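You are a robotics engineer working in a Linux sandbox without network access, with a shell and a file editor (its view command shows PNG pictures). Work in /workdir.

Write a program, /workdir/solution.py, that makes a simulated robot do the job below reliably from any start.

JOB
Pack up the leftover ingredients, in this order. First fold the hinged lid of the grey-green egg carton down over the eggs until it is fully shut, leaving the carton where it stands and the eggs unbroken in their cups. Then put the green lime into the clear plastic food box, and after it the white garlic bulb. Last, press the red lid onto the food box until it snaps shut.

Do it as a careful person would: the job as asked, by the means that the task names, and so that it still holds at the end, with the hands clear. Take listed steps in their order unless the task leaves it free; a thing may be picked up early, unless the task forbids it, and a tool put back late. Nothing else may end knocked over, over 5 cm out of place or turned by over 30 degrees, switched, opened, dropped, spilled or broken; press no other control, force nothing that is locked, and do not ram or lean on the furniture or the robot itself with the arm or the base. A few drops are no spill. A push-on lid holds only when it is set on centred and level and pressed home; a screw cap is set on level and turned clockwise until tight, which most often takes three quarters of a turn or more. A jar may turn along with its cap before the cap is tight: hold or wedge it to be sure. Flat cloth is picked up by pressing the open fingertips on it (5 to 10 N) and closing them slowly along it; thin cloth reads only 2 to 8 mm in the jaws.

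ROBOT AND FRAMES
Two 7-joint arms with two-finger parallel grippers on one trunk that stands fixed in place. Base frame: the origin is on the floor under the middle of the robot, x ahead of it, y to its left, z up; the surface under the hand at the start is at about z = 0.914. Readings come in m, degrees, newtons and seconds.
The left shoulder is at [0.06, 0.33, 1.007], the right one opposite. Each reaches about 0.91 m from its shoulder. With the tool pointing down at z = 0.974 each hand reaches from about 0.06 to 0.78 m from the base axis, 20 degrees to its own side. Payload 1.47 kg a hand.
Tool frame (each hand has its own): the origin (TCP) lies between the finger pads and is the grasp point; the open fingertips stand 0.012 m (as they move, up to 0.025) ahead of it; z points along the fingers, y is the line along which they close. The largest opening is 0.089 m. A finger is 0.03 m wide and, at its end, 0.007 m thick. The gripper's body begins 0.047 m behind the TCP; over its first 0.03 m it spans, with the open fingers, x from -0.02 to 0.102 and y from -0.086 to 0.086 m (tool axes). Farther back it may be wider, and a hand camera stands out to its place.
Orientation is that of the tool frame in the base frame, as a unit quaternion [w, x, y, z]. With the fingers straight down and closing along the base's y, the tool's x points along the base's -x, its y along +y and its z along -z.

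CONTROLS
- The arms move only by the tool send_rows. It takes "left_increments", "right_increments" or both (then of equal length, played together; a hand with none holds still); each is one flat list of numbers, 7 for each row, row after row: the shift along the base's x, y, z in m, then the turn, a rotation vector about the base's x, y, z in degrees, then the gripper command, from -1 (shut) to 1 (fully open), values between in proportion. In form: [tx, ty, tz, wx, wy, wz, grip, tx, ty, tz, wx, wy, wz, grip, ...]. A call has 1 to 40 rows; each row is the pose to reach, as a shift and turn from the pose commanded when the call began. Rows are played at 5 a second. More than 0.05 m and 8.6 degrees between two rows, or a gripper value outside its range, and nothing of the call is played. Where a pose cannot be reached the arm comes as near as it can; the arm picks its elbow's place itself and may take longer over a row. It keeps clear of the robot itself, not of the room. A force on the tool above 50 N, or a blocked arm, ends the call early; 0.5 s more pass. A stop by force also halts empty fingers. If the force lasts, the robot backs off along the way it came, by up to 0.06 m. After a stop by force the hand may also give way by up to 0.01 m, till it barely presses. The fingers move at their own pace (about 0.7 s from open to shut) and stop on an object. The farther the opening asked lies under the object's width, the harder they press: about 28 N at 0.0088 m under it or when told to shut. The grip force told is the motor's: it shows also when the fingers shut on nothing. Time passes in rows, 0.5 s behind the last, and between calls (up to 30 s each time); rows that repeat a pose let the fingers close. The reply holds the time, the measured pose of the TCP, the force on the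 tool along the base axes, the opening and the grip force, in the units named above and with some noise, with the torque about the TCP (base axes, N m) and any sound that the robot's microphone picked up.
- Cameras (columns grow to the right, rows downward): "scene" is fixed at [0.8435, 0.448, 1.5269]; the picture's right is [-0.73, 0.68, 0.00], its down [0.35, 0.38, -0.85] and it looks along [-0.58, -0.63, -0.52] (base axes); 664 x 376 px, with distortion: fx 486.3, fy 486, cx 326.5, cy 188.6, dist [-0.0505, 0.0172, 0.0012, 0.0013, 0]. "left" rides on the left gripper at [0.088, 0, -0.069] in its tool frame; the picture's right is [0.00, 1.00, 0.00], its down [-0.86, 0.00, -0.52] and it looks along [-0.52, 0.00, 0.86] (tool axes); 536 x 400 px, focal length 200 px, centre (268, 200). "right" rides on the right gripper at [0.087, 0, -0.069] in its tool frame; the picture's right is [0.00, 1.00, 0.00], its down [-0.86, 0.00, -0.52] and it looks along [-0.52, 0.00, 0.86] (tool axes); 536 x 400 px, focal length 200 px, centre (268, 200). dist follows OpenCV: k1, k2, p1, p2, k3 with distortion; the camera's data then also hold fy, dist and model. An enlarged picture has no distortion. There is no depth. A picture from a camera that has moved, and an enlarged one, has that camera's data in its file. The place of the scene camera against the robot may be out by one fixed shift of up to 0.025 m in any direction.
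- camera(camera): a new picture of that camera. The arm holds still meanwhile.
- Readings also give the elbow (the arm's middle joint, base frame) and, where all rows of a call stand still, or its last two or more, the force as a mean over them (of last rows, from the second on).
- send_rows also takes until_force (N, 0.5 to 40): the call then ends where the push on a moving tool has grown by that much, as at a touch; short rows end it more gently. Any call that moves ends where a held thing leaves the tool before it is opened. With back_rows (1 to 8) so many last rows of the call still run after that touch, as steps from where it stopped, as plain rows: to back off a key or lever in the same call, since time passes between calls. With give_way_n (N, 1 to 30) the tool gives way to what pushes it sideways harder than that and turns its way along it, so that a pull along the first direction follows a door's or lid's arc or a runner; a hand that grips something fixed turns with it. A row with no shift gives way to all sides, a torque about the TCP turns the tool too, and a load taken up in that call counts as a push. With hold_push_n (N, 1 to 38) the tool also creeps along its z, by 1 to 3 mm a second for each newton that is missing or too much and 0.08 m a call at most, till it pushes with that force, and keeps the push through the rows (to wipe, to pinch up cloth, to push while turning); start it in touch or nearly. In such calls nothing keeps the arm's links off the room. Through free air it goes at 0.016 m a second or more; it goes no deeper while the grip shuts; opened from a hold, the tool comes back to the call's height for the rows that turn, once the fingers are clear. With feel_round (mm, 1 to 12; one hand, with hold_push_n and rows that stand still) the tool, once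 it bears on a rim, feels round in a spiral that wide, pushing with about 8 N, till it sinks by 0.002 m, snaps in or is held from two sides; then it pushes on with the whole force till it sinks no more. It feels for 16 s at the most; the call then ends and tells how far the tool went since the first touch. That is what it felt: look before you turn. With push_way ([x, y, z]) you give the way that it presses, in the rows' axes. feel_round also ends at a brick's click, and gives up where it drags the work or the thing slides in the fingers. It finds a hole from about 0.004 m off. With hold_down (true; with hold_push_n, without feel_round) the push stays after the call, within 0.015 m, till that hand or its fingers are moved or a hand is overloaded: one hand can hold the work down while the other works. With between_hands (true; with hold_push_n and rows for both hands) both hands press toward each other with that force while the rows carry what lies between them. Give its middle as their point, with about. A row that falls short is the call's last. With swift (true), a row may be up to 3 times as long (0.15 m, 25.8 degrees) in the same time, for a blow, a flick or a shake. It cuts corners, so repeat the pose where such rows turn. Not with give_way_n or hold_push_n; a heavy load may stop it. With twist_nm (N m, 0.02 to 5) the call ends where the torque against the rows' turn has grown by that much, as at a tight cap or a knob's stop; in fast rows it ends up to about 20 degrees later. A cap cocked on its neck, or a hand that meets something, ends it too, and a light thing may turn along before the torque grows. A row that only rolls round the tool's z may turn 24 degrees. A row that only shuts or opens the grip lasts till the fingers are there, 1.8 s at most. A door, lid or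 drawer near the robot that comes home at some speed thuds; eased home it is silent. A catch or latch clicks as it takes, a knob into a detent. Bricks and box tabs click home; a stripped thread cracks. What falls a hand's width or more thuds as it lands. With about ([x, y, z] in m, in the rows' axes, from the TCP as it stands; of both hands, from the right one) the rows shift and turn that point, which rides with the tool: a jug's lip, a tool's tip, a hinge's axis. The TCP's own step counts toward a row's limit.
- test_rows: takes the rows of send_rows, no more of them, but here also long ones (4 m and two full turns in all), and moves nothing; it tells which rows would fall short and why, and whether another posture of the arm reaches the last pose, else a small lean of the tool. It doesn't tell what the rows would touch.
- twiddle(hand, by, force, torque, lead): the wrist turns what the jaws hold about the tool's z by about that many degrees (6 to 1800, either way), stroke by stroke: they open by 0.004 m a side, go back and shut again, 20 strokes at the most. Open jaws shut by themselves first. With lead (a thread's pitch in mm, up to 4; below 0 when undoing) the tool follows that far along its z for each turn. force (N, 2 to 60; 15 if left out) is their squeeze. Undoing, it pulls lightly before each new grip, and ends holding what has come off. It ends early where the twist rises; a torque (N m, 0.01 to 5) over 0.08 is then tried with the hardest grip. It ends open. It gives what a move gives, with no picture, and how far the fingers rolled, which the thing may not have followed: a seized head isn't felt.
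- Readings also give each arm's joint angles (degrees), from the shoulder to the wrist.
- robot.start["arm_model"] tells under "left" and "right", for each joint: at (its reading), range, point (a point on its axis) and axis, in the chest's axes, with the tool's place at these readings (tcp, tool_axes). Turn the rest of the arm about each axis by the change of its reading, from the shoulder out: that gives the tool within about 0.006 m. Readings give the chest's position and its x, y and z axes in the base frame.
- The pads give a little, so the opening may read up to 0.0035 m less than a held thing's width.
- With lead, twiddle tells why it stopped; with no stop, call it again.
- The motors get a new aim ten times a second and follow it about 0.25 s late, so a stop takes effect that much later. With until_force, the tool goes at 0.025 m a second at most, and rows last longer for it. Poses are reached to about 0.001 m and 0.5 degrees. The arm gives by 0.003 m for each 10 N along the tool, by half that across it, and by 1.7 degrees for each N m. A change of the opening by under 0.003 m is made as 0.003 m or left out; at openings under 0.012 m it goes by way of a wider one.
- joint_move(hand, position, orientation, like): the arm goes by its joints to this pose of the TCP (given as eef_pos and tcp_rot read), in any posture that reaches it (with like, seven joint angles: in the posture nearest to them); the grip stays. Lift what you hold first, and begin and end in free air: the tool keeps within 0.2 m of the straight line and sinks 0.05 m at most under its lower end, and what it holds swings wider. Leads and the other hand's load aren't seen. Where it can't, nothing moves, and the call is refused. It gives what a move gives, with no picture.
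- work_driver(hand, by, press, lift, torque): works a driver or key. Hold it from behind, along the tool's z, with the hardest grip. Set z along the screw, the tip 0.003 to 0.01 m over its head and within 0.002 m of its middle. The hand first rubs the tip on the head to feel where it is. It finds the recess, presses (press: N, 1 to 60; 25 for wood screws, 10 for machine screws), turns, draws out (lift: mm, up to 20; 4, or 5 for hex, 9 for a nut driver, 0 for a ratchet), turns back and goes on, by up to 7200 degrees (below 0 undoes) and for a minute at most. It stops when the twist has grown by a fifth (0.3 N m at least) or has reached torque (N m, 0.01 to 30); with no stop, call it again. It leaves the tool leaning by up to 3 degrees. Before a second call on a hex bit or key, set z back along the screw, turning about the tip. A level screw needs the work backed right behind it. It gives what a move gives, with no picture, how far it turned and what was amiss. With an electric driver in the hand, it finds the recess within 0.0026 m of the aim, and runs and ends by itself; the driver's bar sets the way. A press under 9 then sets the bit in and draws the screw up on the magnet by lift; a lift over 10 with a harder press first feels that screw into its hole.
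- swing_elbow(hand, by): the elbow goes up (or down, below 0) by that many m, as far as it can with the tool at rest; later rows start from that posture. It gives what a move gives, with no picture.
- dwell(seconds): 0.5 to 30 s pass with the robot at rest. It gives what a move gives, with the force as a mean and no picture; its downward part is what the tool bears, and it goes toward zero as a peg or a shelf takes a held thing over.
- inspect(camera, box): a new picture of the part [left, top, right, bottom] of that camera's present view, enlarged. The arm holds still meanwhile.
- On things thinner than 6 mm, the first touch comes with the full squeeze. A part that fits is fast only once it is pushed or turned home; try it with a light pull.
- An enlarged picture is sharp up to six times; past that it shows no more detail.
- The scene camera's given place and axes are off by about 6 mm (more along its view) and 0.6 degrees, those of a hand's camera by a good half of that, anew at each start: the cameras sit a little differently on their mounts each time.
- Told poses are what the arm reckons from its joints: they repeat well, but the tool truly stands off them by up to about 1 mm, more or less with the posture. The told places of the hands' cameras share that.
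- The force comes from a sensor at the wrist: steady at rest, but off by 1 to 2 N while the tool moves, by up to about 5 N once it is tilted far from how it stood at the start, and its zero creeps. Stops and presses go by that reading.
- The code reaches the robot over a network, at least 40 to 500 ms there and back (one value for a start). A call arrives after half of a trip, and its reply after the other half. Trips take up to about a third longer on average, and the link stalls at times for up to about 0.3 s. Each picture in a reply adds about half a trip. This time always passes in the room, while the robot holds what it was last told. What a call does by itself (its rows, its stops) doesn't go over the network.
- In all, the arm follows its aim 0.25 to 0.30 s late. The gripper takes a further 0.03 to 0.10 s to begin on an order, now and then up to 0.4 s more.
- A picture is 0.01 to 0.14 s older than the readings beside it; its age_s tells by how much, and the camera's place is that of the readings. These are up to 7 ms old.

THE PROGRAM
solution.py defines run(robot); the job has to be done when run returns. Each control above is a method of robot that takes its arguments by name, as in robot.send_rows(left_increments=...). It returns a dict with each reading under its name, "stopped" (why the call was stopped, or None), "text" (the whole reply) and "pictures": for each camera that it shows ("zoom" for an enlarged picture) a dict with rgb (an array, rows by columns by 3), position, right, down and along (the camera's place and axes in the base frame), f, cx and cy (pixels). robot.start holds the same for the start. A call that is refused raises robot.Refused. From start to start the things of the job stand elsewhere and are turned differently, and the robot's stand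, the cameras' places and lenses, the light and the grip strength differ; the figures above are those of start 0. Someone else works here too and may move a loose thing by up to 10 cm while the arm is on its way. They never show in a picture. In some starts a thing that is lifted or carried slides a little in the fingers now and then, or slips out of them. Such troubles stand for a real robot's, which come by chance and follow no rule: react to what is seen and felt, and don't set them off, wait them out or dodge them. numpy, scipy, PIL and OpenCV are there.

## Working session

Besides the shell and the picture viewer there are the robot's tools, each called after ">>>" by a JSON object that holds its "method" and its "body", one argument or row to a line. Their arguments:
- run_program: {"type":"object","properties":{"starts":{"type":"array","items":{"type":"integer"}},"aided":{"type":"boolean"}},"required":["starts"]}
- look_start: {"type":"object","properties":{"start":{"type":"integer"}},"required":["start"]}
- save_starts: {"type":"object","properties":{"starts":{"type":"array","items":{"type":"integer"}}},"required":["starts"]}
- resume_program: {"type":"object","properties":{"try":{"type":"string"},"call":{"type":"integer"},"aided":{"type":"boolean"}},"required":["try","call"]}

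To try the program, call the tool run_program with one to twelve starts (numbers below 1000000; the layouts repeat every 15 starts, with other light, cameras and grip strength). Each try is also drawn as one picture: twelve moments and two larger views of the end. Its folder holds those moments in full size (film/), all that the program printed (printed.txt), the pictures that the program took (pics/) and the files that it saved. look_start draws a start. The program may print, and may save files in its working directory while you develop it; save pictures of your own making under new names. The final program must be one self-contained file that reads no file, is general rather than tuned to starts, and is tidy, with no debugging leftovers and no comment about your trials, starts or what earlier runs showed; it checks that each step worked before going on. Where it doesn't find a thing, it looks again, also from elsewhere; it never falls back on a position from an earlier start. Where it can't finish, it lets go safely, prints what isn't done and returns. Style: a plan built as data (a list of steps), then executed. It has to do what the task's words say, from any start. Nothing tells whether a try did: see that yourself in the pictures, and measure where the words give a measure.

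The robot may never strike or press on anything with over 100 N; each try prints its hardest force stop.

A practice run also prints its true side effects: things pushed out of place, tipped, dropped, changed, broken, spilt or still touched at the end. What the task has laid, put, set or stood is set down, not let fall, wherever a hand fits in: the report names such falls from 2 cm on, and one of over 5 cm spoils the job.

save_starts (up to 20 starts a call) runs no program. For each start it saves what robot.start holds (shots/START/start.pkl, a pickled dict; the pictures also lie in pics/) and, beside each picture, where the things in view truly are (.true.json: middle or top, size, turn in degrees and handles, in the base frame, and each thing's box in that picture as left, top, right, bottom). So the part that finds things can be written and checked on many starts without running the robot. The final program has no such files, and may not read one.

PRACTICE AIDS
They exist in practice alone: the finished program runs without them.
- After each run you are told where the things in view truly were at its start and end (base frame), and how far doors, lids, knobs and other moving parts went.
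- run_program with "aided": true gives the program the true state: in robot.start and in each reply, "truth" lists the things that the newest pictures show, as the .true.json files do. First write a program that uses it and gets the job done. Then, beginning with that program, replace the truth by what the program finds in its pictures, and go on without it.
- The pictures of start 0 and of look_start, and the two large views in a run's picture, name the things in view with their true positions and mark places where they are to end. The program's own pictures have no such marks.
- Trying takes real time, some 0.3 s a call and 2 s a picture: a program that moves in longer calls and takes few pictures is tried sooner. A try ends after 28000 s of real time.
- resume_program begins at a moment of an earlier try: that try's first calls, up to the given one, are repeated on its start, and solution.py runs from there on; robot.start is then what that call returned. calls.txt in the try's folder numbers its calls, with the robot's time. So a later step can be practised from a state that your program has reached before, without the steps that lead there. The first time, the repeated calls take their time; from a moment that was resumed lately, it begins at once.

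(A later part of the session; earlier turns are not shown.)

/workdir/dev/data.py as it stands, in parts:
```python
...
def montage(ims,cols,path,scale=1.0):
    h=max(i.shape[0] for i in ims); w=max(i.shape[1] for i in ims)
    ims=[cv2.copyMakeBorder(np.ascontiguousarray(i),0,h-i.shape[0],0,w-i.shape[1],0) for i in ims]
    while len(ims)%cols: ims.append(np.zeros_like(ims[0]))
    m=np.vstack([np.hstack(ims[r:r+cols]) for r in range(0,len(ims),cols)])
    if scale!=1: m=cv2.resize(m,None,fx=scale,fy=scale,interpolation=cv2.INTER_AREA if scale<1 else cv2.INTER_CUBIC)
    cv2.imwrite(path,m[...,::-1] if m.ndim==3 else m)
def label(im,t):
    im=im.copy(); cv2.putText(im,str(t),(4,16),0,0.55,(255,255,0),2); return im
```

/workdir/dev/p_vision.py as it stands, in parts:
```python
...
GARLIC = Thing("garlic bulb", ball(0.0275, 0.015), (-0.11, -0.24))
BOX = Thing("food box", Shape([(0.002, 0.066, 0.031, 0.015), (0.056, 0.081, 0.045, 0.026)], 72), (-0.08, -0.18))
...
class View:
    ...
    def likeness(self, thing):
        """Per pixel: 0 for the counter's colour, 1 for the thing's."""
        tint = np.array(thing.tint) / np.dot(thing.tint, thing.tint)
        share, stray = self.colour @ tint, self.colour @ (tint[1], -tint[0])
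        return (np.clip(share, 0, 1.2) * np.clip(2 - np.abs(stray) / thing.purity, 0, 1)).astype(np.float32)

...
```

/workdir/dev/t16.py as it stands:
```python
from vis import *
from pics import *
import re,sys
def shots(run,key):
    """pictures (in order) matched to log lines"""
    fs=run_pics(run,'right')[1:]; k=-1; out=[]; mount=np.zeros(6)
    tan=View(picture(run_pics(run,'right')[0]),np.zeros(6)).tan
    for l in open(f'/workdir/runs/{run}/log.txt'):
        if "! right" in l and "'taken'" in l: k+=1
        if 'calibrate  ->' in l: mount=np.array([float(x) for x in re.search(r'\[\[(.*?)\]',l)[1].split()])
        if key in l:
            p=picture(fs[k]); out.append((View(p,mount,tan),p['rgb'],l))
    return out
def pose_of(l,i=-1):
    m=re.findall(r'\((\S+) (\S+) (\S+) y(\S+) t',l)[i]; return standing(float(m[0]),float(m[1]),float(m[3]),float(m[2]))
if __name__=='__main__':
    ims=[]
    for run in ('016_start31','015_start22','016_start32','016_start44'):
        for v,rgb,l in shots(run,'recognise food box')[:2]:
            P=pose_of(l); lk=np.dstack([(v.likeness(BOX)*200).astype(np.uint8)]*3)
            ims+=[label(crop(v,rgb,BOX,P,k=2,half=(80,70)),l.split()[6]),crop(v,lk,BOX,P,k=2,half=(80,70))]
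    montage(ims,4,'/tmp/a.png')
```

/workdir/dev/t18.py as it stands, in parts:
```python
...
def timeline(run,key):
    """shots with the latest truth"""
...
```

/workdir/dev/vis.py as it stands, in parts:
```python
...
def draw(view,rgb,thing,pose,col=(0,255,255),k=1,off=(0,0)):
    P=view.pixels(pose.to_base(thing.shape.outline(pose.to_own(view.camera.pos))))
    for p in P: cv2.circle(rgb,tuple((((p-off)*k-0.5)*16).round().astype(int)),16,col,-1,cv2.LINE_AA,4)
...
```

>>> {"method": "run_program", "body": {
  "starts": [95,96,97,98,99,101,102,103,104,105,107,108],
  "aided": true
}}

```text
start 95: the program ran to its end; ended at 229 s after 119 calls; force stops 0; side effects: none; picture: runs/026_start95/film.png
truly, at the start (base frame, m): egg box lid middle [0.543, 0.18, 1.007], turned to 75.0 degrees (shut 0.0, open 150.0); lime middle [0.579, -0.311, 0.937], turned -87.0 degrees; food box middle [0.61, -0.065, 0.944], turned -84.0 degrees; garlic bulb middle [0.398, -0.222, 0.94], turned 97.0 degrees; egg middle [0.455, 0.18, 0.947], turned 180.0 degrees; egg middle [0.455, 0.23, 0.947], turned 180.0 degrees; egg middle [0.505, 0.18, 0.947], turned 180.0 degrees; egg box middle [0.48, 0.18, 0.931], turned -90.0 degrees; egg middle [0.505, 0.23, 0.947], turned 180.0 degrees; lid middle [0.37, -0.064, 0.922], turned -90.0 degrees
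truly, at the end (base frame, m): egg box lid middle [0.48, 0.18, 0.973], turned to -0.0 degrees (shut 0.0, open 150.0); lime middle [0.614, -0.102, 0.94], turned 167.0 degrees; food box middle [0.61, -0.068, 0.944], turned -84.0 degrees; garlic bulb middle [0.538, -0.079, 0.94], turned 42.0 degrees; lid middle [0.37, -0.064, 0.922], turned -90.0 degrees; egg box middle [0.48, 0.18, 0.931], turned -90.0 degrees; burner cap middle [0.87, -0.198, 0.929], turned -90.0 degrees; oval serving platter middle [0.932, 0.114, 0.996], turned -97.0 degrees
truly, parts that move: egg box lid turns from 0 (shut) to 150 (open) degrees: 75 at the start, -0 to 75 on the way, -0 at the end
put the lime into the food box: the right hand did not get through: the held thing left the tool
put the garlic bulb into the food box: the right hand did not get through: the held thing left the tool
put the garlic bulb into the food box: the garlic bulb has been moved
put the garlic bulb into the food box: the garlic bulb has been moved
put the garlic bulb into the food box: the garlic bulb has been moved
put the garlic bulb into the food box: the garlic bulb has been moved
put the garlic bulb into the food box: the garlic bulb has been moved
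put the garlic bulb into the food box: the garlic bulb has been moved
put the garlic bulb into the food box: the garlic bulb has been moved
Not done: put the garlic bulb into the food box; press the red lid onto the food box

start 96: the program ran to its end; ended at 323 s after 151 calls; force stops 0; side effects: none; picture: runs/026_start96/film.png
truly, at the start (base frame, m): egg box lid middle [0.593, 0.13, 1.007], turned to 75.0 degrees (shut 0.0, open 150.0); lime middle [0.538, -0.449, 0.937], turned -105.0 degrees; food box middle [0.61, -0.205, 0.944], turned -133.0 degrees; garlic bulb middle [0.714, -0.377, 0.94], turned 63.0 degrees; lid middle [0.42, -0.185, 0.922], turned -90.0 degrees
truly, at the end (base frame, m): egg box lid middle [0.53, 0.13, 0.973], turned to -0.0 degrees (shut 0.0, open 150.0); food box middle [0.621, -0.212, 0.944], turned -134.0 degrees; lid middle [0.621, -0.212, 0.973], turned 46.0 degrees; burner cap middle [0.92, -0.248, 0.929], turned -90.0 degrees; egg box middle [0.53, 0.13, 0.931], turned -90.0 degrees
truly, parts that move: egg box lid turns from 0 (shut) to 150 (open) degrees: 75 at the start, -0 to 75 on the way, -0 at the end
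put the lime into the food box: the right hand did not get through: the held thing left the tool
put the garlic bulb into the food box: the right hand did not get through: the held thing left the tool
press the red lid onto the food box: the right hand did not get through: the held thing left the tool
press the red lid onto the food box: the lid's rim is not in the jaws
All done.

start 97: the program ran to its end; ended at 204 s after 106 calls; force stops 0; side effects: none; picture: runs/026_start97/film.png
truly, at the start (base frame, m): egg box lid middle [0.543, 0.23, 1.007], turned to 75.0 degrees (shut 0.0, open 150.0); lime middle [0.404, -0.388, 0.937], turned -118.0 degrees; food box middle [0.62, -0.135, 0.944], turned 29.0 degrees; garlic bulb middle [0.551, -0.341, 0.94], turned -153.0 degrees; lid middle [0.37, -0.196, 0.922], turned -90.0 degrees; egg middle [0.455, 0.23, 0.947], turned 180.0 degrees; egg middle [0.505, 0.23, 0.947], turned 180.0 degrees; egg box middle [0.48, 0.23, 0.931], turned -90.0 degrees; egg middle [0.455, 0.28, 0.947], turned 180.0 degrees; egg middle [0.505, 0.28, 0.947], turned 180.0 degrees
truly, at the end (base frame, m): egg box lid middle [0.48, 0.23, 0.973], turned to -0.0 degrees (shut 0.0, open 150.0); food box middle [0.615, -0.127, 0.944], turned 28.0 degrees; lid middle [0.615, -0.127, 0.973], turned -152.0 degrees; burner cap middle [0.87, -0.148, 0.929], turned -90.0 degrees; egg box middle [0.48, 0.23, 0.931], turned -90.0 degrees; oval serving platter middle [0.932, 0.164, 0.996], turned -97.0 degrees; wok side grate middle [1.007, -0.147, 0.927], turned -90.0 degrees
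truly, parts that move: egg box lid turns from 0 (shut) to 150 (open) degrees: 75 at the start, -0 to 75 on the way, -0 at the end
put the lime into the food box: the fruit did not get to the bottom of the box
put the garlic bulb into the food box: the right hand did not get through: the held thing left the tool
press the red lid onto the food box: the right hand did not get through: the held thing left the tool
All done.

start 98: the program ran to its end; ended at 214 s after 129 calls; force stops 0; side effects: none; picture: runs/026_start98/film.png
truly, at the start (base frame, m): egg box lid middle [0.543, 0.23, 1.007], turned to 75.0 degrees (shut 0.0, open 150.0); lime middle [0.665, -0.019, 0.937], turned 66.0 degrees; food box middle [0.523, 0.036, 0.944], turned 82.0 degrees; garlic bulb middle [0.51, -0.151, 0.94], turned -15.0 degrees; lid middle [0.37, 0.0, 0.922], turned -90.0 degrees; egg middle [0.455, 0.23, 0.947], turned 180.0 degrees; egg middle [0.455, 0.28, 0.947], turned 180.0 degrees; egg middle [0.505, 0.23, 0.947], turned 180.0 degrees; egg box middle [0.48, 0.23, 0.931], turned -90.0 degrees; egg middle [0.505, 0.28, 0.947], turned 180.0 degrees
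truly, at the end (base frame, m): egg box lid middle [0.48, 0.23, 0.973], turned to -0.0 degrees (shut 0.0, open 150.0); food box middle [0.527, 0.029, 0.944], turned 82.0 degrees; lid middle [0.527, 0.029, 0.973], turned -98.0 degrees; egg box middle [0.48, 0.23, 0.931], turned -90.0 degrees
truly, parts that move: egg box lid turns from 0 (shut) to 150 (open) degrees: 75 at the start, -0 to 75 on the way, -0 at the end
put the lime into the food box: the right hand did not get through: the held thing left the tool
put the garlic bulb into the food box: the right hand did not get through: the held thing left the tool
press the red lid onto the food box: the right hand did not get through: the held thing left the tool
All done.

start 99: the program ran to its end; ended at 238 s after 127 calls; force stops 0; side effects: none; picture: runs/026_start99/film.png
truly, at the start (base frame, m): egg box lid middle [0.493, 0.13, 1.007], turned to 75.0 degrees (shut 0.0, open 150.0); lime middle [0.489, -0.462, 0.937], turned -105.0 degrees; food box middle [0.388, -0.051, 0.944], turned 1.0 degrees; garlic bulb middle [0.497, -0.146, 0.94], turned -84.0 degrees; egg middle [0.405, 0.13, 0.947], turned 180.0 degrees; egg middle [0.455, 0.13, 0.947], turned 180.0 degrees; egg middle [0.405, 0.18, 0.947], turned 180.0 degrees; egg middle [0.455, 0.18, 0.947], turned 180.0 degrees; egg box middle [0.43, 0.13, 0.931], turned -90.0 degrees; lid middle [0.239, -0.15, 0.922], turned -90.0 degrees
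truly, at the end (base frame, m): egg box lid middle [0.43, 0.13, 0.973], turned to -0.0 degrees (shut 0.0, open 150.0); food box middle [0.388, -0.054, 0.944], turned 1.0 degrees; lid middle [0.388, -0.054, 0.973], turned -179.0 degrees; egg box middle [0.43, 0.13, 0.931], turned -90.0 degrees
truly, parts that move: egg box lid turns from 0 (shut) to 150 (open) degrees: 75 at the start, -0 to 75 on the way, -0 at the end
put the lime into the food box: the right hand did not get through: the held thing left the tool
put the garlic bulb into the food box: the right hand did not get through: the held thing left the tool
press the red lid onto the food box: the right hand did not get through: the held thing left the tool
press the red lid onto the food box: the lid's rim is not in the jaws
press the red lid onto the food box: the lid's rim is not in the jaws
All done.

start 101: the program ran to its end; ended at 204 s after 109 calls; force stops 0; side effects: none; picture: runs/026_start101/film.png
truly, at the start (base frame, m): egg box lid middle [0.493, 0.23, 1.007], turned to 75.0 degrees (shut 0.0, open 150.0); lime middle [0.564, -0.374, 0.937], turned 148.0 degrees; food box middle [0.548, -0.133, 0.944], turned 156.0 degrees; garlic bulb middle [0.546, -0.277, 0.94], turned -11.0 degrees; egg middle [0.405, 0.23, 0.947], turned 180.0 degrees; egg middle [0.455, 0.23, 0.947], turned 180.0 degrees; egg box middle [0.43, 0.23, 0.931], turned -90.0 degrees; egg middle [0.405, 0.28, 0.947], turned 180.0 degrees; egg middle [0.455, 0.28, 0.947], turned 180.0 degrees; lid middle [0.32, -0.152, 0.922], turned -90.0 degrees
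truly, at the end (base frame, m): egg box lid middle [0.43, 0.23, 0.973], turned to -0.0 degrees (shut 0.0, open 150.0); food box middle [0.545, -0.141, 0.944], turned 158.0 degrees; lid middle [0.545, -0.141, 0.973], turned 158.0 degrees; burner cap middle [0.82, -0.148, 0.929], turned -90.0 degrees; egg box middle [0.43, 0.23, 0.931], turned -90.0 degrees
truly, parts that move: egg box lid turns from 0 (shut) to 150 (open) degrees: 75 at the start, -0 to 75 on the way, -0 at the end
put the lime into the food box: the fruit did not get to the bottom of the box
put the garlic bulb into the food box: the fruit did not get to the bottom of the box
press the red lid onto the food box: the right hand did not get through: the held thing left the tool
All done.

start 102: the program ran to its end; ended at 224 s after 122 calls; force stops 0; side effects: none; picture: runs/026_start102/film.png
truly, at the start (base frame, m): egg box lid middle [0.593, 0.18, 1.007], turned to 75.0 degrees (shut 0.0, open 150.0); lime middle [0.659, -0.251, 0.937], turned -20.0 degrees; food box middle [0.594, -0.068, 0.944], turned -19.0 degrees; garlic bulb middle [0.683, -0.39, 0.94], turned 25.0 degrees; egg middle [0.505, 0.18, 0.947], turned 180.0 degrees; egg middle [0.505, 0.23, 0.947], turned 180.0 degrees; lid middle [0.42, -0.225, 0.922], turned -90.0 degrees; egg middle [0.555, 0.18, 0.947], turned 180.0 degrees; egg box middle [0.53, 0.18, 0.931], turned -90.0 degrees; egg middle [0.555, 0.23, 0.947], turned 180.0 degrees
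truly, at the end (base frame, m): egg box lid middle [0.53, 0.18, 0.973], turned to -0.0 degrees (shut 0.0, open 150.0); food box middle [0.605, -0.061, 0.944], turned -22.0 degrees; lid middle [0.605, -0.061, 0.973], turned 158.0 degrees; egg box middle [0.53, 0.18, 0.931], turned -90.0 degrees; burner cap middle [0.92, -0.198, 0.929], turned -90.0 degrees
truly, parts that move: egg box lid turns from 0 (shut) to 150 (open) degrees: 75 at the start, -0 to 75 on the way, -0 at the end
put the lime into the food box: the right hand did not get through: the held thing left the tool
put the garlic bulb into the food box: the right hand did not get through: the held thing left the tool
press the red lid onto the food box: the right hand did not get through: the held thing left the tool
All done.

start 103: the program ran to its end; ended at 330 s after 171 calls; force stops 0; side effects: none; picture: runs/026_start103/film.png
truly, at the start (base frame, m): egg box lid middle [0.543, 0.13, 1.007], turned to 75.0 degrees (shut 0.0, open 150.0); lime middle [0.608, -0.281, 0.937], turned 97.0 degrees; food box middle [0.527, -0.141, 0.944], turned -115.0 degrees; garlic bulb middle [0.63, -0.455, 0.94], turned 118.0 degrees; lid middle [0.37, -0.293, 0.922], turned -90.0 degrees
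truly, at the end (base frame, m): egg box lid middle [0.48, 0.13, 0.973], turned to -0.0 degrees (shut 0.0, open 150.0); food box middle [0.504, -0.115, 0.944], turned -119.0 degrees; lid middle [0.504, -0.115, 0.973], turned -119.0 degrees; egg box middle [0.48, 0.13, 0.931], turned -90.0 degrees
truly, parts that move: egg box lid turns from 0 (shut) to 150 (open) degrees: 75 at the start, -0 to 75 on the way, -0 at the end
put the lime into the food box: the right hand did not get through: the held thing left the tool
put the lime into the food box: the food box has been moved
put the lime into the food box: a finger met something beside the lime
put the lime into the food box: the food box has been moved
put the garlic bulb into the food box: the fruit did not get to the bottom of the box
press the red lid onto the food box: the right hand did not get through: the held thing left the tool
All done.

start 104: the program ran to its end; ended at 860 s after 411 calls; force stops 0; side effects: none; picture: runs/026_start104/film.png
truly, at the start (base frame, m): egg box lid middle [0.543, 0.13, 1.007], turned to 75.0 degrees (shut 0.0, open 150.0); lime middle [0.457, -0.408, 0.937], turned -89.0 degrees; food box middle [0.621, -0.287, 0.944], turned -69.0 degrees; garlic bulb middle [0.551, -0.469, 0.94], turned -121.0 degrees; egg middle [0.455, 0.13, 0.947], turned 180.0 degrees; egg middle [0.505, 0.13, 0.947], turned 180.0 degrees; egg middle [0.455, 0.18, 0.947], turned 180.0 degrees; egg box middle [0.48, 0.13, 0.931], turned -90.0 degrees; egg middle [0.505, 0.18, 0.947], turned 180.0 degrees; lid middle [0.37, -0.315, 0.922], turned -90.0 degrees
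truly, at the end (base frame, m): egg box lid middle [0.48, 0.13, 0.973], turned to -0.0 degrees (shut 0.0, open 150.0); lime middle [0.603, -0.242, 0.941], turned 35.0 degrees; food box middle [0.623, -0.282, 0.944], turned -69.0 degrees; lid middle [0.623, -0.282, 0.973], turned -69.0 degrees; burner cap middle [0.87, -0.248, 0.929], turned -90.0 degrees; egg box middle [0.48, 0.13, 0.931], turned -90.0 degrees; wok side grate middle [1.007, -0.247, 0.927], turned -90.0 degrees
truly, parts that move: egg box lid turns from 0 (shut) to 150 (open) degrees: 75 at the start, -0 to 75 on the way, -0 at the end
put the lime into the food box: the fruit did not get to the bottom of the box
put the lime into the food box: the food box is not in sight
put the lime into the food box: the food box is not in sight
put the lime into the food box: the food box is not in sight
put the lime into the food box: the food box is not in sight
put the lime into the food box: the food box is not in sight
put the lime into the food box: the food box is not in sight
put the garlic bulb into the food box: the food box is not in sight
put the garlic bulb into the food box: the food box is not in sight
put the garlic bulb into the food box: the food box is not in sight
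put the garlic bulb into the food box: the food box is not in sight
put the garlic bulb into the food box: the food box is not in sight
put the garlic bulb into the food box: the food box is not in sight
put the garlic bulb into the food box: the right hand did not get through: the held thing left the tool
press the red lid onto the food box: the right hand did not get through: the held thing left the tool
All done.

start 105: the program ran to its end; ended at 279 s after 134 calls; force stops 0; side effects: none; picture: runs/026_start105/film.png
truly, at the start (base frame, m): egg box lid middle [0.493, 0.13, 1.007], turned to 75.0 degrees (shut 0.0, open 150.0); lime middle [0.513, -0.328, 0.937], turned 107.0 degrees; food box middle [0.541, -0.059, 0.944], turned -68.0 degrees; garlic bulb middle [0.594, -0.337, 0.94], turned 65.0 degrees; egg middle [0.405, 0.13, 0.947], turned 180.0 degrees; egg middle [0.405, 0.18, 0.947], turned 180.0 degrees; egg middle [0.455, 0.13, 0.947], turned 180.0 degrees; egg middle [0.455, 0.18, 0.947], turned 180.0 degrees; egg box middle [0.43, 0.13, 0.931], turned -90.0 degrees; lid middle [0.32, -0.09, 0.922], turned -90.0 degrees
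truly, at the end (base frame, m): egg box lid middle [0.43, 0.13, 0.973], turned to -0.0 degrees (shut 0.0, open 150.0); food box middle [0.543, -0.027, 0.944], turned -67.0 degrees; lid middle [0.543, -0.027, 0.973], turned -67.0 degrees; egg box middle [0.43, 0.13, 0.931], turned -90.0 degrees; oval serving platter middle [0.882, 0.064, 0.996], turned -97.0 degrees; burner cap middle [0.82, -0.248, 0.929], turned -90.0 degrees; big wooden board middle [0.908, 0.049, 0.96], turned -90.0 degrees
truly, parts that move: egg box lid turns from 0 (shut) to 150 (open) degrees: 75 at the start, -0 to 75 on the way, -0 at the end
put the lime into the food box: the fruit did not get to the bottom of the box
put the garlic bulb into the food box: the right hand did not get through: the held thing left the tool
press the red lid onto the food box: the right hand did not get through: the held thing left the tool
All done.

start 107: the program ran to its end; ended at 275 s after 144 calls; force stops 0; side effects: none; picture: runs/026_start107/film.png
truly, at the start (base frame, m): egg box lid middle [0.543, 0.18, 1.007], turned to 75.0 degrees (shut 0.0, open 150.0); lime middle [0.476, -0.021, 0.937], turned -4.0 degrees; food box middle [0.61, -0.132, 0.944], turned 8.0 degrees; garlic bulb middle [0.48, -0.306, 0.94], turned -16.0 degrees; egg middle [0.455, 0.18, 0.947], turned 180.0 degrees; lid middle [0.37, -0.068, 0.922], turned -90.0 degrees; egg middle [0.455, 0.231, 0.947], turned 180.0 degrees; egg middle [0.505, 0.18, 0.947], turned 180.0 degrees; egg box middle [0.48, 0.18, 0.931], turned -90.0 degrees; egg middle [0.505, 0.231, 0.947], turned 180.0 degrees
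truly, at the end (base frame, m): egg box lid middle [0.48, 0.18, 0.973], turned to -0.0 degrees (shut 0.0, open 150.0); lime middle [0.648, -0.139, 0.94], turned -20.0 degrees; food box middle [0.606, -0.141, 0.944], turned 7.0 degrees; garlic bulb middle [0.574, -0.145, 0.944], turned 122.0 degrees; lid middle [0.606, -0.141, 0.973], turned -173.0 degrees; burner cap middle [0.87, -0.198, 0.929], turned -90.0 degrees; egg box middle [0.48, 0.18, 0.931], turned -90.0 degrees; wok side grate middle [1.008, -0.197, 0.927], turned -90.0 degrees; oval serving platter middle [0.932, 0.114, 0.996], turned -97.0 degrees
truly, parts that move: egg box lid turns from 0 (shut) to 150 (open) degrees: 75 at the start, -0 to 75 on the way, -0 at the end
put the lime into the food box: the right hand did not get through: the held thing left the tool
put the garlic bulb into the food box: the right hand did not get through: the held thing left the tool
press the red lid onto the food box: the right hand did not get through: the held thing left the tool
press the red lid onto the food box: the lid leaned on the box
All done.

start 108: the program ran to its end; ended at 267 s after 130 calls; force stops 0; side effects: none; picture: runs/026_start108/film.png
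truly, at the start (base frame, m): egg box lid middle [0.593, 0.13, 1.007], turned to 75.0 degrees (shut 0.0, open 150.0); lime middle [0.635, -0.381, 0.937], turned -85.0 degrees; food box middle [0.629, -0.1, 0.944], turned -177.0 degrees; garlic bulb middle [0.667, -0.485, 0.94], turned -143.0 degrees; lid middle [0.42, -0.092, 0.922], turned -90.0 degrees
truly, at the end (base frame, m): egg box lid middle [0.53, 0.13, 0.973], turned to -0.0 degrees (shut 0.0, open 150.0); lime middle [0.587, -0.105, 0.939], turned 104.0 degrees; food box middle [0.629, -0.1, 0.944], turned -177.0 degrees; garlic bulb middle [0.661, -0.1, 0.944], turned -19.0 degrees; lid middle [0.629, -0.1, 0.973], turned -177.0 degrees; egg box middle [0.53, 0.13, 0.931], turned -90.0 degrees; burner cap middle [0.92, -0.248, 0.929], turned -90.0 degrees; oval serving platter middle [0.982, 0.064, 0.996], turned -97.0 degrees; big wooden board middle [1.007, 0.049, 0.96], turned -90.0 degrees
truly, parts that move: egg box lid turns from 0 (shut) to 150 (open) degrees: 75 at the start, -0 to 75 on the way, -0 at the end
put the lime into the food box: the right hand did not get through: the held thing left the tool
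put the garlic bulb into the food box: the right hand did not get through: the held thing left the tool
press the red lid onto the food box: the right hand did not get through: the held thing left the tool
All done.
```

```bash
cd /workdir; grep -E "PRINT|DROP|garlic" runs/026_start95/log.txt | awk '$1>48' | head -16 | cut -c1-170; echo == 104; grep -E "PRINT|DROP|food box|contents|truth lime" runs/026_start104/log.txt | head -40 | cut -c1-150
```

```text
 61   131 recognise garlic bulb -> 0.90 (0.3995 -0.2232 0.9140 y9.2 t0.0)
 63   136 still_there garlic bulb 0.85 (0.4001 -0.2229 0.9140 y9.2 t0.0) was (0.3995 -0.2232 0.9140 y9.2 t0.0) -> True
 68   148 DROP garlic bulb 2 0.5998404887060186 (0.5396 -0.1012 1.0263 y22.2 t6.6)
 69   150 PRINT put the garlic bulb into the food box: the right hand did not get through: the held thing left the tool
 72   154       truth garlic bulb [0.538, -0.079, 0.94] 42.0 0
 74   158 recognise garlic bulb -> 0.91 (0.5385 -0.0808 0.9140 y45.0 t0.0)
 76   163 still_there garlic bulb 0.26 (0.5387 -0.0805 0.9140 y45.0 t0.0) was (0.5385 -0.0808 0.9140 y45.0 t0.0) -> False
 76   163 PRINT put the garlic bulb into the food box: the garlic bulb has been moved
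 81   170 recognise garlic bulb -> 0.73 (0.5393 -0.0808 0.9140 y111.1 t0.0)
 83   174 still_there garlic bulb 0.32 (0.5399 -0.0807 0.9140 y111.1 t0.0) was (0.5393 -0.0808 0.9140 y111.1 t0.0) -> False
 83   174 PRINT put the garlic bulb into the food box: the garlic bulb has been moved
 88   180 recognise garlic bulb -> 0.75 (0.5398 -0.0806 0.9140 y90.1 t0.0)
 90   183 still_there garlic bulb 0.33 (0.5399 -0.0804 0.9140 y90.1 t0.0) was (0.5398 -0.0806 0.9140 y90.1 t0.0) -> False
 90   183 PRINT put the garlic bulb into the food box: the garlic bulb has been moved
 95   189 recognise garlic bulb -> 0.80 (0.5396 -0.0805 0.9140 y90.3 t0.0)
 97   191 still_there garlic bulb 0.34 (0.5399 -0.0803 0.9140 y90.3 t0.0) was (0.5396 -0.0805 0.9140 y90.3 t0.0) -> False
== 104
 16    36       truth lime [0.457, -0.408, 0.937] -89.0 0
 16    36       truth food box [0.621, -0.287, 0.944] -69.0 0
 16    36 recognise food box -> 0.59 (0.6171 -0.2819 0.9140 y110.9 t0.0)
 26    57 recognise food box -> 0.91 (0.6193 -0.2865 0.9140 y111.6 t0.0)
 26    57 contents  -> {}
 35    74       truth lime [0.606, -0.254, 1.015] 5.0 11
 35    74 still_there food box 0.55 (0.6226 -0.2855 0.9140 y107.2 t0.0) was (0.6193 -0.2865 0.9140 y111.6 t0.0) -> True
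 37    77 DROP lime 3 0.18848104713233202 (0.6072 -0.2558 1.0120 y21.6 t10.0)
 38    79 PRINT put the lime into the food box: the fruit did not get to the bottom of the box
 41    81       truth lime [0.617, -0.285, 0.941] 36.0 57
 41    81 recognise food box -> 0.43 (0.6103 -0.2625 0.9140 y111.4 t0.0)
 43    83 recognise food box -> 0.43 (0.6269 -0.3047 0.9140 y111.3 t0.0)
 45    85 recognise food box -> 0.44 (0.6120 -0.2668 0.9140 y111.5 t0.0)
 47    89 recognise food box -> 0.42 (0.2130 -0.2097 0.9140 y90.0 t0.0)
 49    93 recognise food box -> 0.37 (0.1765 -0.2439 0.9140 y90.8 t0.0)
 51    97 recognise food box -> 0.47 (0.1944 -0.3321 0.9140 y0.1 t0.0)
 53   104 recognise food box -> 0.34 (0.0969 -0.3762 0.9140 y0.2 t0.0)
 55   107 recognise food box -> 0.50 (0.6117 -0.2685 0.9140 y110.5 t0.0)
 57   111 recognise food box -> 0.47 (0.6276 -0.3066 0.9140 y111.2 t0.0)
 59   113 recognise food box -> 0.45 (0.6122 -0.2671 0.9140 y111.3 t0.0)
 61   114 recognise food box -> 0.43 (0.6272 -0.3060 0.9140 y111.2 t0.0)
 63   120 recognise food box -> 0.33 (0.7248 0.1084 0.9140 y87.6 t0.0)
 65   124 recognise food box -> 0.51 (0.1946 -0.4120 0.9140 y0.1 t0.0)
 67   130 recognise food box -> 0.36 (0.1253 -0.4203 0.9140 y0.6 t0.0)
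 67   130 PRINT put the lime into the food box: the food box is not in sight
 69   137 recognise food box -> 0.39 (0.2130 -0.2109 0.9140 y89.8 t0.0)
 71   140 recognise food box -> 0.47 (0.1952 -0.3319 0.9140 y-0.1 t0.0)
 73   146 recognise food box -> 0.34 (0.0974 -0.3762 0.9140 y0.2 t0.0)
 75   150 recognise food box -> 0.50 (0.6118 -0.2684 0.9140 y110.6 t0.0)
 77   155 recognise food box -> 0.44 (0.6091 -0.2588 0.9140 y111.7 t0.0)
 79   157 recognise food box -> 0.48 (0.6266 -0.3040 0.9140 y111.4 t0.0)
 81   159 recognise food box -> 0.50 (0.6118 -0.2667 0.9140 y111.5 t0.0)
 83   164 recognise food box -> 0.33 (0.7243 0.1069 0.9140 y87.1 t0.0)
 85   168 recognise food box -> 0.57 (0.1950 -0.4123 0.9140 y0.4 t0.0)
 87   174 recognise food box -> 0.31 (0.0980 -0.4208 0.9140 y-0.0 t0.0)
 87   174 PRINT put the lime into the food box: the food box is not in sight
 89   181 recognise food box -> 0.42 (0.2130 -0.2101 0.9140 y89.8 t0.0)
 91   186 recognise food box -> 0.35 (0.1769 -0.2438 0.9140 y90.8 t0.0)
 93   189 recognise food box -> 0.48 (0.1947 -0.3320 0.9140 y-0.1 t0.0)
 95   196 recognise food box -> 0.21 (0.1802 -0.2595 0.9140 y90.3 t0.0)
```

```bash
cd /workdir/dev; cat > t24.py <<'E'
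from t18 import *
ims=[]
tl=timeline('026_start95','still_there garlic')
for v,rgb,l,T,prev in tl[1:3]:
    im=rgb.copy(); draw(v,im,GARLIC,pose_of(l.split('was')[1])); ims.append(label(im,'95 '+l.split()[0]))
v=tl[1][0]; ims.append(np.dstack([np.clip(v.likeness(GARLIC)*200,0,255).astype(np.uint8)]*3))
for v,rgb,l,T,prev in timeline('026_start104','recognise food'):
    if l.split()[0] in ('41','65','85'):
        im=rgb.copy(); draw(v,im,BOX,pose_of(l)); ims.append(label(im,'104 '+l.split()[0]))
montage(ims,3,'/tmp/a.png')
E
python3 t24.py
```

```text
(no output)
```

View /tmp/a.png

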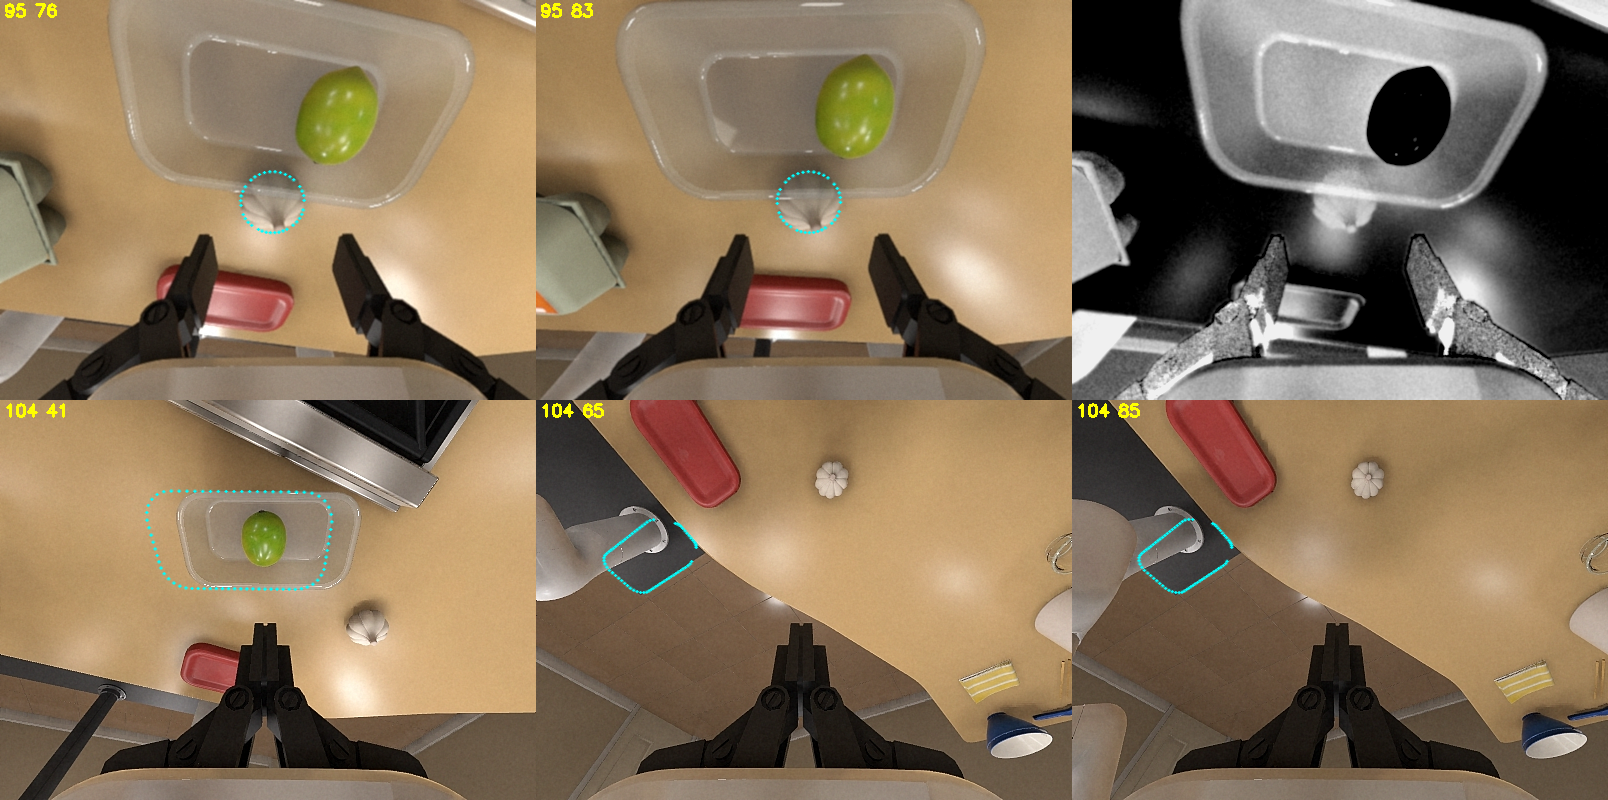

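```bash
cd /workdir; for s in 103 105; do echo == $s; grep -E "PRINT|DROP|truth (food|lime)|contents|feel|still_there food|still_there lime" runs/026_start$s/log.txt | sed -n '2,48p' | cut -c1-150; done
```

```text
== 103
 17    42       truth lime [0.608, -0.281, 0.937] 97.0 0
 17    42       truth food box [0.527, -0.141, 0.944] -115.0 0
 27    62 contents  -> {}
 31    69 still_there lime 0.98 (0.6065 -0.2784 0.9140 y95.3 t0.0) was (0.6071 -0.2796 0.9140 y94.1 t0.0) -> True
 32    72 feel left 0.0012 at (0.6064 -0.2789 0.9471 y85.1 t0.2) -> False
 36    81 DROP lime 2 0.6147857989597358 (0.5444 -0.2077 1.0261 y11.8 t7.0)
 37    83 PRINT put the lime into the food box: the right hand did not get through: the held thing left the tool
 40    86       truth lime [0.532, -0.206, 0.938] 19.0 35
 40    86       truth food box [0.516, -0.119, 0.944] -121.0 0
 40    86 contents  -> {}
 44    94 still_there lime 0.96 (0.5321 -0.2039 0.9140 y17.9 t0.0) was (0.5319 -0.2044 0.9140 y10.4 t0.0) -> True
 45    97 feel left 0.0006 at (0.5323 -0.2039 0.9478 y34.9 t0.2) -> False
 49   107       truth lime [0.488, -0.145, 1.014] -33.0 33
 49   107       truth food box [0.565, -0.101, 1.003] 174.0 16
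 49   107 still_there food box 0.00 (0.5137 -0.1150 0.9140 y57.6 t0.0) was (0.5148 -0.1188 0.9140 y58.8 t0.0) -> False
 49   107 PRINT put the lime into the food box: the food box has been moved
 51   115 feel left 0.0016 at (0.5333 -0.2041 0.9659 y35.0 t0.3) -> False
 52   119 feel left 0.0072 at (0.5328 -0.2029 0.9518 y34.8 t0.9) -> True
 56   126       truth lime [0.526, -0.212, 0.938] 35.0 41
 56   126       truth food box [0.518, -0.122, 0.944] -119.0 0
 56   126 contents  -> {}
 60   130 still_there lime 0.93 (0.5269 -0.2110 0.9140 y30.1 t0.0) was (0.5257 -0.2107 0.9140 y28.0 t0.0) -> True
 61   132 feel left 0.0450 at (0.5258 -0.2109 0.9926 y-45.0 t0.1) -> True
 61   132 PRINT put the lime into the food box: a finger met something beside the lime
 64   136       truth lime [0.526, -0.212, 0.938] 35.0 40
 64   136 contents  -> {}
 68   143 still_there lime 0.80 (0.5261 -0.2106 0.9140 y11.1 t0.0) was (0.5256 -0.2108 0.9140 y25.1 t0.0) -> True
 69   147 feel left 0.0002 at (0.5257 -0.2107 0.9475 y94.9 t0.2) -> False
 73   155       truth lime [0.501, -0.148, 1.016] -89.0 36
 73   155       truth food box [0.514, -0.112, 0.944] -118.0 0
 73   155 still_there food box 0.55 (0.5158 -0.1131 0.9140 y65.4 t0.0) was (0.5169 -0.1221 0.9140 y60.9 t0.0) -> False
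 73   155 PRINT put the lime into the food box: the food box has been moved
 75   163 feel left 0.0006 at (0.5255 -0.2103 0.9626 y94.9 t0.2) -> False
 76   168 feel left 0.0051 at (0.5260 -0.2103 0.9480 y94.9 t0.5) -> True
 80   176       truth lime [0.526, -0.212, 0.938] 35.0 40
 80   176 contents  -> {}
 84   181 still_there lime 0.96 (0.5254 -0.2101 0.9140 y19.2 t0.0) was (0.5252 -0.2100 0.9140 y30.7 t0.0) -> True
 85   184 feel left 0.0007 at (0.5249 -0.2098 0.9470 y-40.3 t0.2) -> False
 89   190       truth lime [0.5, -0.141, 1.015] 46.0 39
 89   190 still_there food box 0.58 (0.5169 -0.1135 0.9140 y66.1 t0.0) was (0.5135 -0.1119 0.9140 y61.7 t0.0) -> True
 90   194 feel left 0.0007 at (0.4998 -0.1383 0.9589 y-28.1 t10.0) -> False
 91   196 feel left 0.0098 at (0.4992 -0.1378 0.9532 y-28.1 t10.0) -> True
 96   202       truth lime [0.496, -0.141, 0.941] 43.0 30
 96   202       truth food box [0.512, -0.116, 0.944] -118.0 0
 96   202 contents  -> {lime:(-0.0290 0.0030 0.0040 y-25.5 t0.0)}
 98   204 contents  -> {lime:(-0.0290 0.0029 0.0040 y-25.6 t0.0)}
100   209 feel left 0.0007 at (0.5159 -0.1004 0.9597 y-28.0 t0.1) -> False
== 105
 16    38       truth lime [0.513, -0.328, 0.937] 107.0 0
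 16    38       truth food box [0.541, -0.059, 0.944] -68.0 0
 26    62 contents  -> {}
 30    69 still_there lime 0.90 (0.5117 -0.3282 0.9140 y113.5 t0.0) was (0.5114 -0.3273 0.9140 y102.1 t0.0) -> True
 31    73 feel left 0.0003 at (0.5114 -0.3276 0.9475 y-54.9 t0.1) -> False
 35    80       truth lime [0.555, -0.09, 1.015] -176.0 10
 35    80 still_there food box 0.54 (0.5431 -0.0586 0.9140 y115.9 t0.0) was (0.5406 -0.0601 0.9140 y111.5 t0.0) -> True
 37    84 DROP lime 3 0.26755859078342886 (0.5533 -0.0905 1.0073 y21.5 t10.0)
 38    86 feel left 0.0478 at (0.5533 -0.0905 1.0072 y21.5 t10.0) -> True
 38    86 PRINT put the lime into the food box: the fruit did not get to the bottom of the box
 41    89       truth lime [0.548, -0.074, 0.941] -162.0 30
 41    89 contents  -> {lime:(-0.0169 -0.0002 0.0040 y-103.2 t0.0)}
 43    91 contents  -> {lime:(-0.0169 -0.0003 0.0040 y-104.4 t0.0)}
 45    98 feel left 0.0009 at (0.5317 -0.0365 0.9596 y21.5 t0.2) -> False
 46   102 feel left 0.0016 at (0.5442 -0.0727 0.9609 y21.6 t0.6) -> False
 50   107       truth lime [0.564, -0.102, 0.941] -154.0 0
 50   107       truth food box [0.543, -0.061, 0.944] -68.0 0
 55   118 feel left 0.0011 at (0.5921 -0.3382 0.9466 y0.0 t0.3) -> False
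 59   126 DROP garlic bulb 2 0.5680137916111573 (0.5551 -0.1521 1.0263 y13.5 t5.8)
 60   128 PRINT put the garlic bulb into the food box: the right hand did not get through: the held thing left the tool
 63   131       truth lime [0.557, -0.069, 0.942] -153.0 18
 63   131       truth food box [0.543, -0.031, 0.944] -67.0 0
 65   133 contents  -> {lime:(-0.0413 0.0025 0.0040 y-87.1 t0.0)}
 70   144 feel left 0.0006 at (0.5639 -0.1500 0.9473 y70.0 t0.2) -> False
 74   151 still_there food box 0.52 (0.5445 -0.0306 0.9140 y108.3 t0.0) was (0.5425 -0.0314 0.9140 y112.3 t0.0) -> True
 75   156 feel left 0.0009 at (0.5321 -0.0050 0.9586 y22.1 t10.1) -> False
 76   158 feel left 0.0101 at (0.5322 -0.0052 0.9535 y22.1 t10.1) -> True
 81   165       truth lime [0.556, -0.066, 0.942] -153.0 18
 81   165       truth food box [0.542, -0.027, 0.944] -67.0 0
 81   165 contents  -> {lime:(-0.0425 0.0023 0.0040 y-85.9 t0.0), garlic bulb:(0.0320 0.0040 0.0040 y0.0 t0.0)}
 89   180 feel left 0.0003 at (0.3620 -0.0902 0.9580 y89.7 t0.2) -> False
 90   182 feel left 0.0026 at (0.3626 -0.0902 0.9516 y89.5 t0.0) -> True
 95   194 DROP lid 2 0.9255649857582232 (0.4892 -0.0487 1.0372 y-61.0 t18.8)
 96   196 PRINT press the red lid onto the food box: the right hand did not get through: the held thing left the tool
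105   212 feel left 0.0002 at (0.5773 -0.0036 1.0191 y-62.9 t0.2) -> False
106   215 feel left 0.0046 at (0.5784 -0.0045 1.0146 y-63.1 t0.3) -> True
109   218       truth food box [0.542, -0.027, 0.944] -68.0 0
111   225 still_there food box 0.28 (0.5408 -0.0282 0.9140 y111.9 t0.0) was (0.5412 -0.0282 0.9140 y112.4 t0.0) -> True
114   233 feel left 0.0005 at (0.4958 -0.0521 1.0094 y112.8 t18.2) -> False
116   238 feel left 0.0070 at (0.5086 -0.0462 1.0075 y112.3 t2.0) -> True
121   246       truth lime [0.56, -0.065, 0.942] -153.0 18
121   246       truth food box [0.545, -0.026, 0.944] -67.0 0
124   255 feel left 0.0075 at (0.5452 -0.0269 1.0037 y22.6 t0.4) -> True
134   278       truth lime [0.558, -0.066, 0.942] -153.0 18
134   278       truth food box [0.543, -0.027, 0.944] -67.0 0
134   278 PRINT All done.
```

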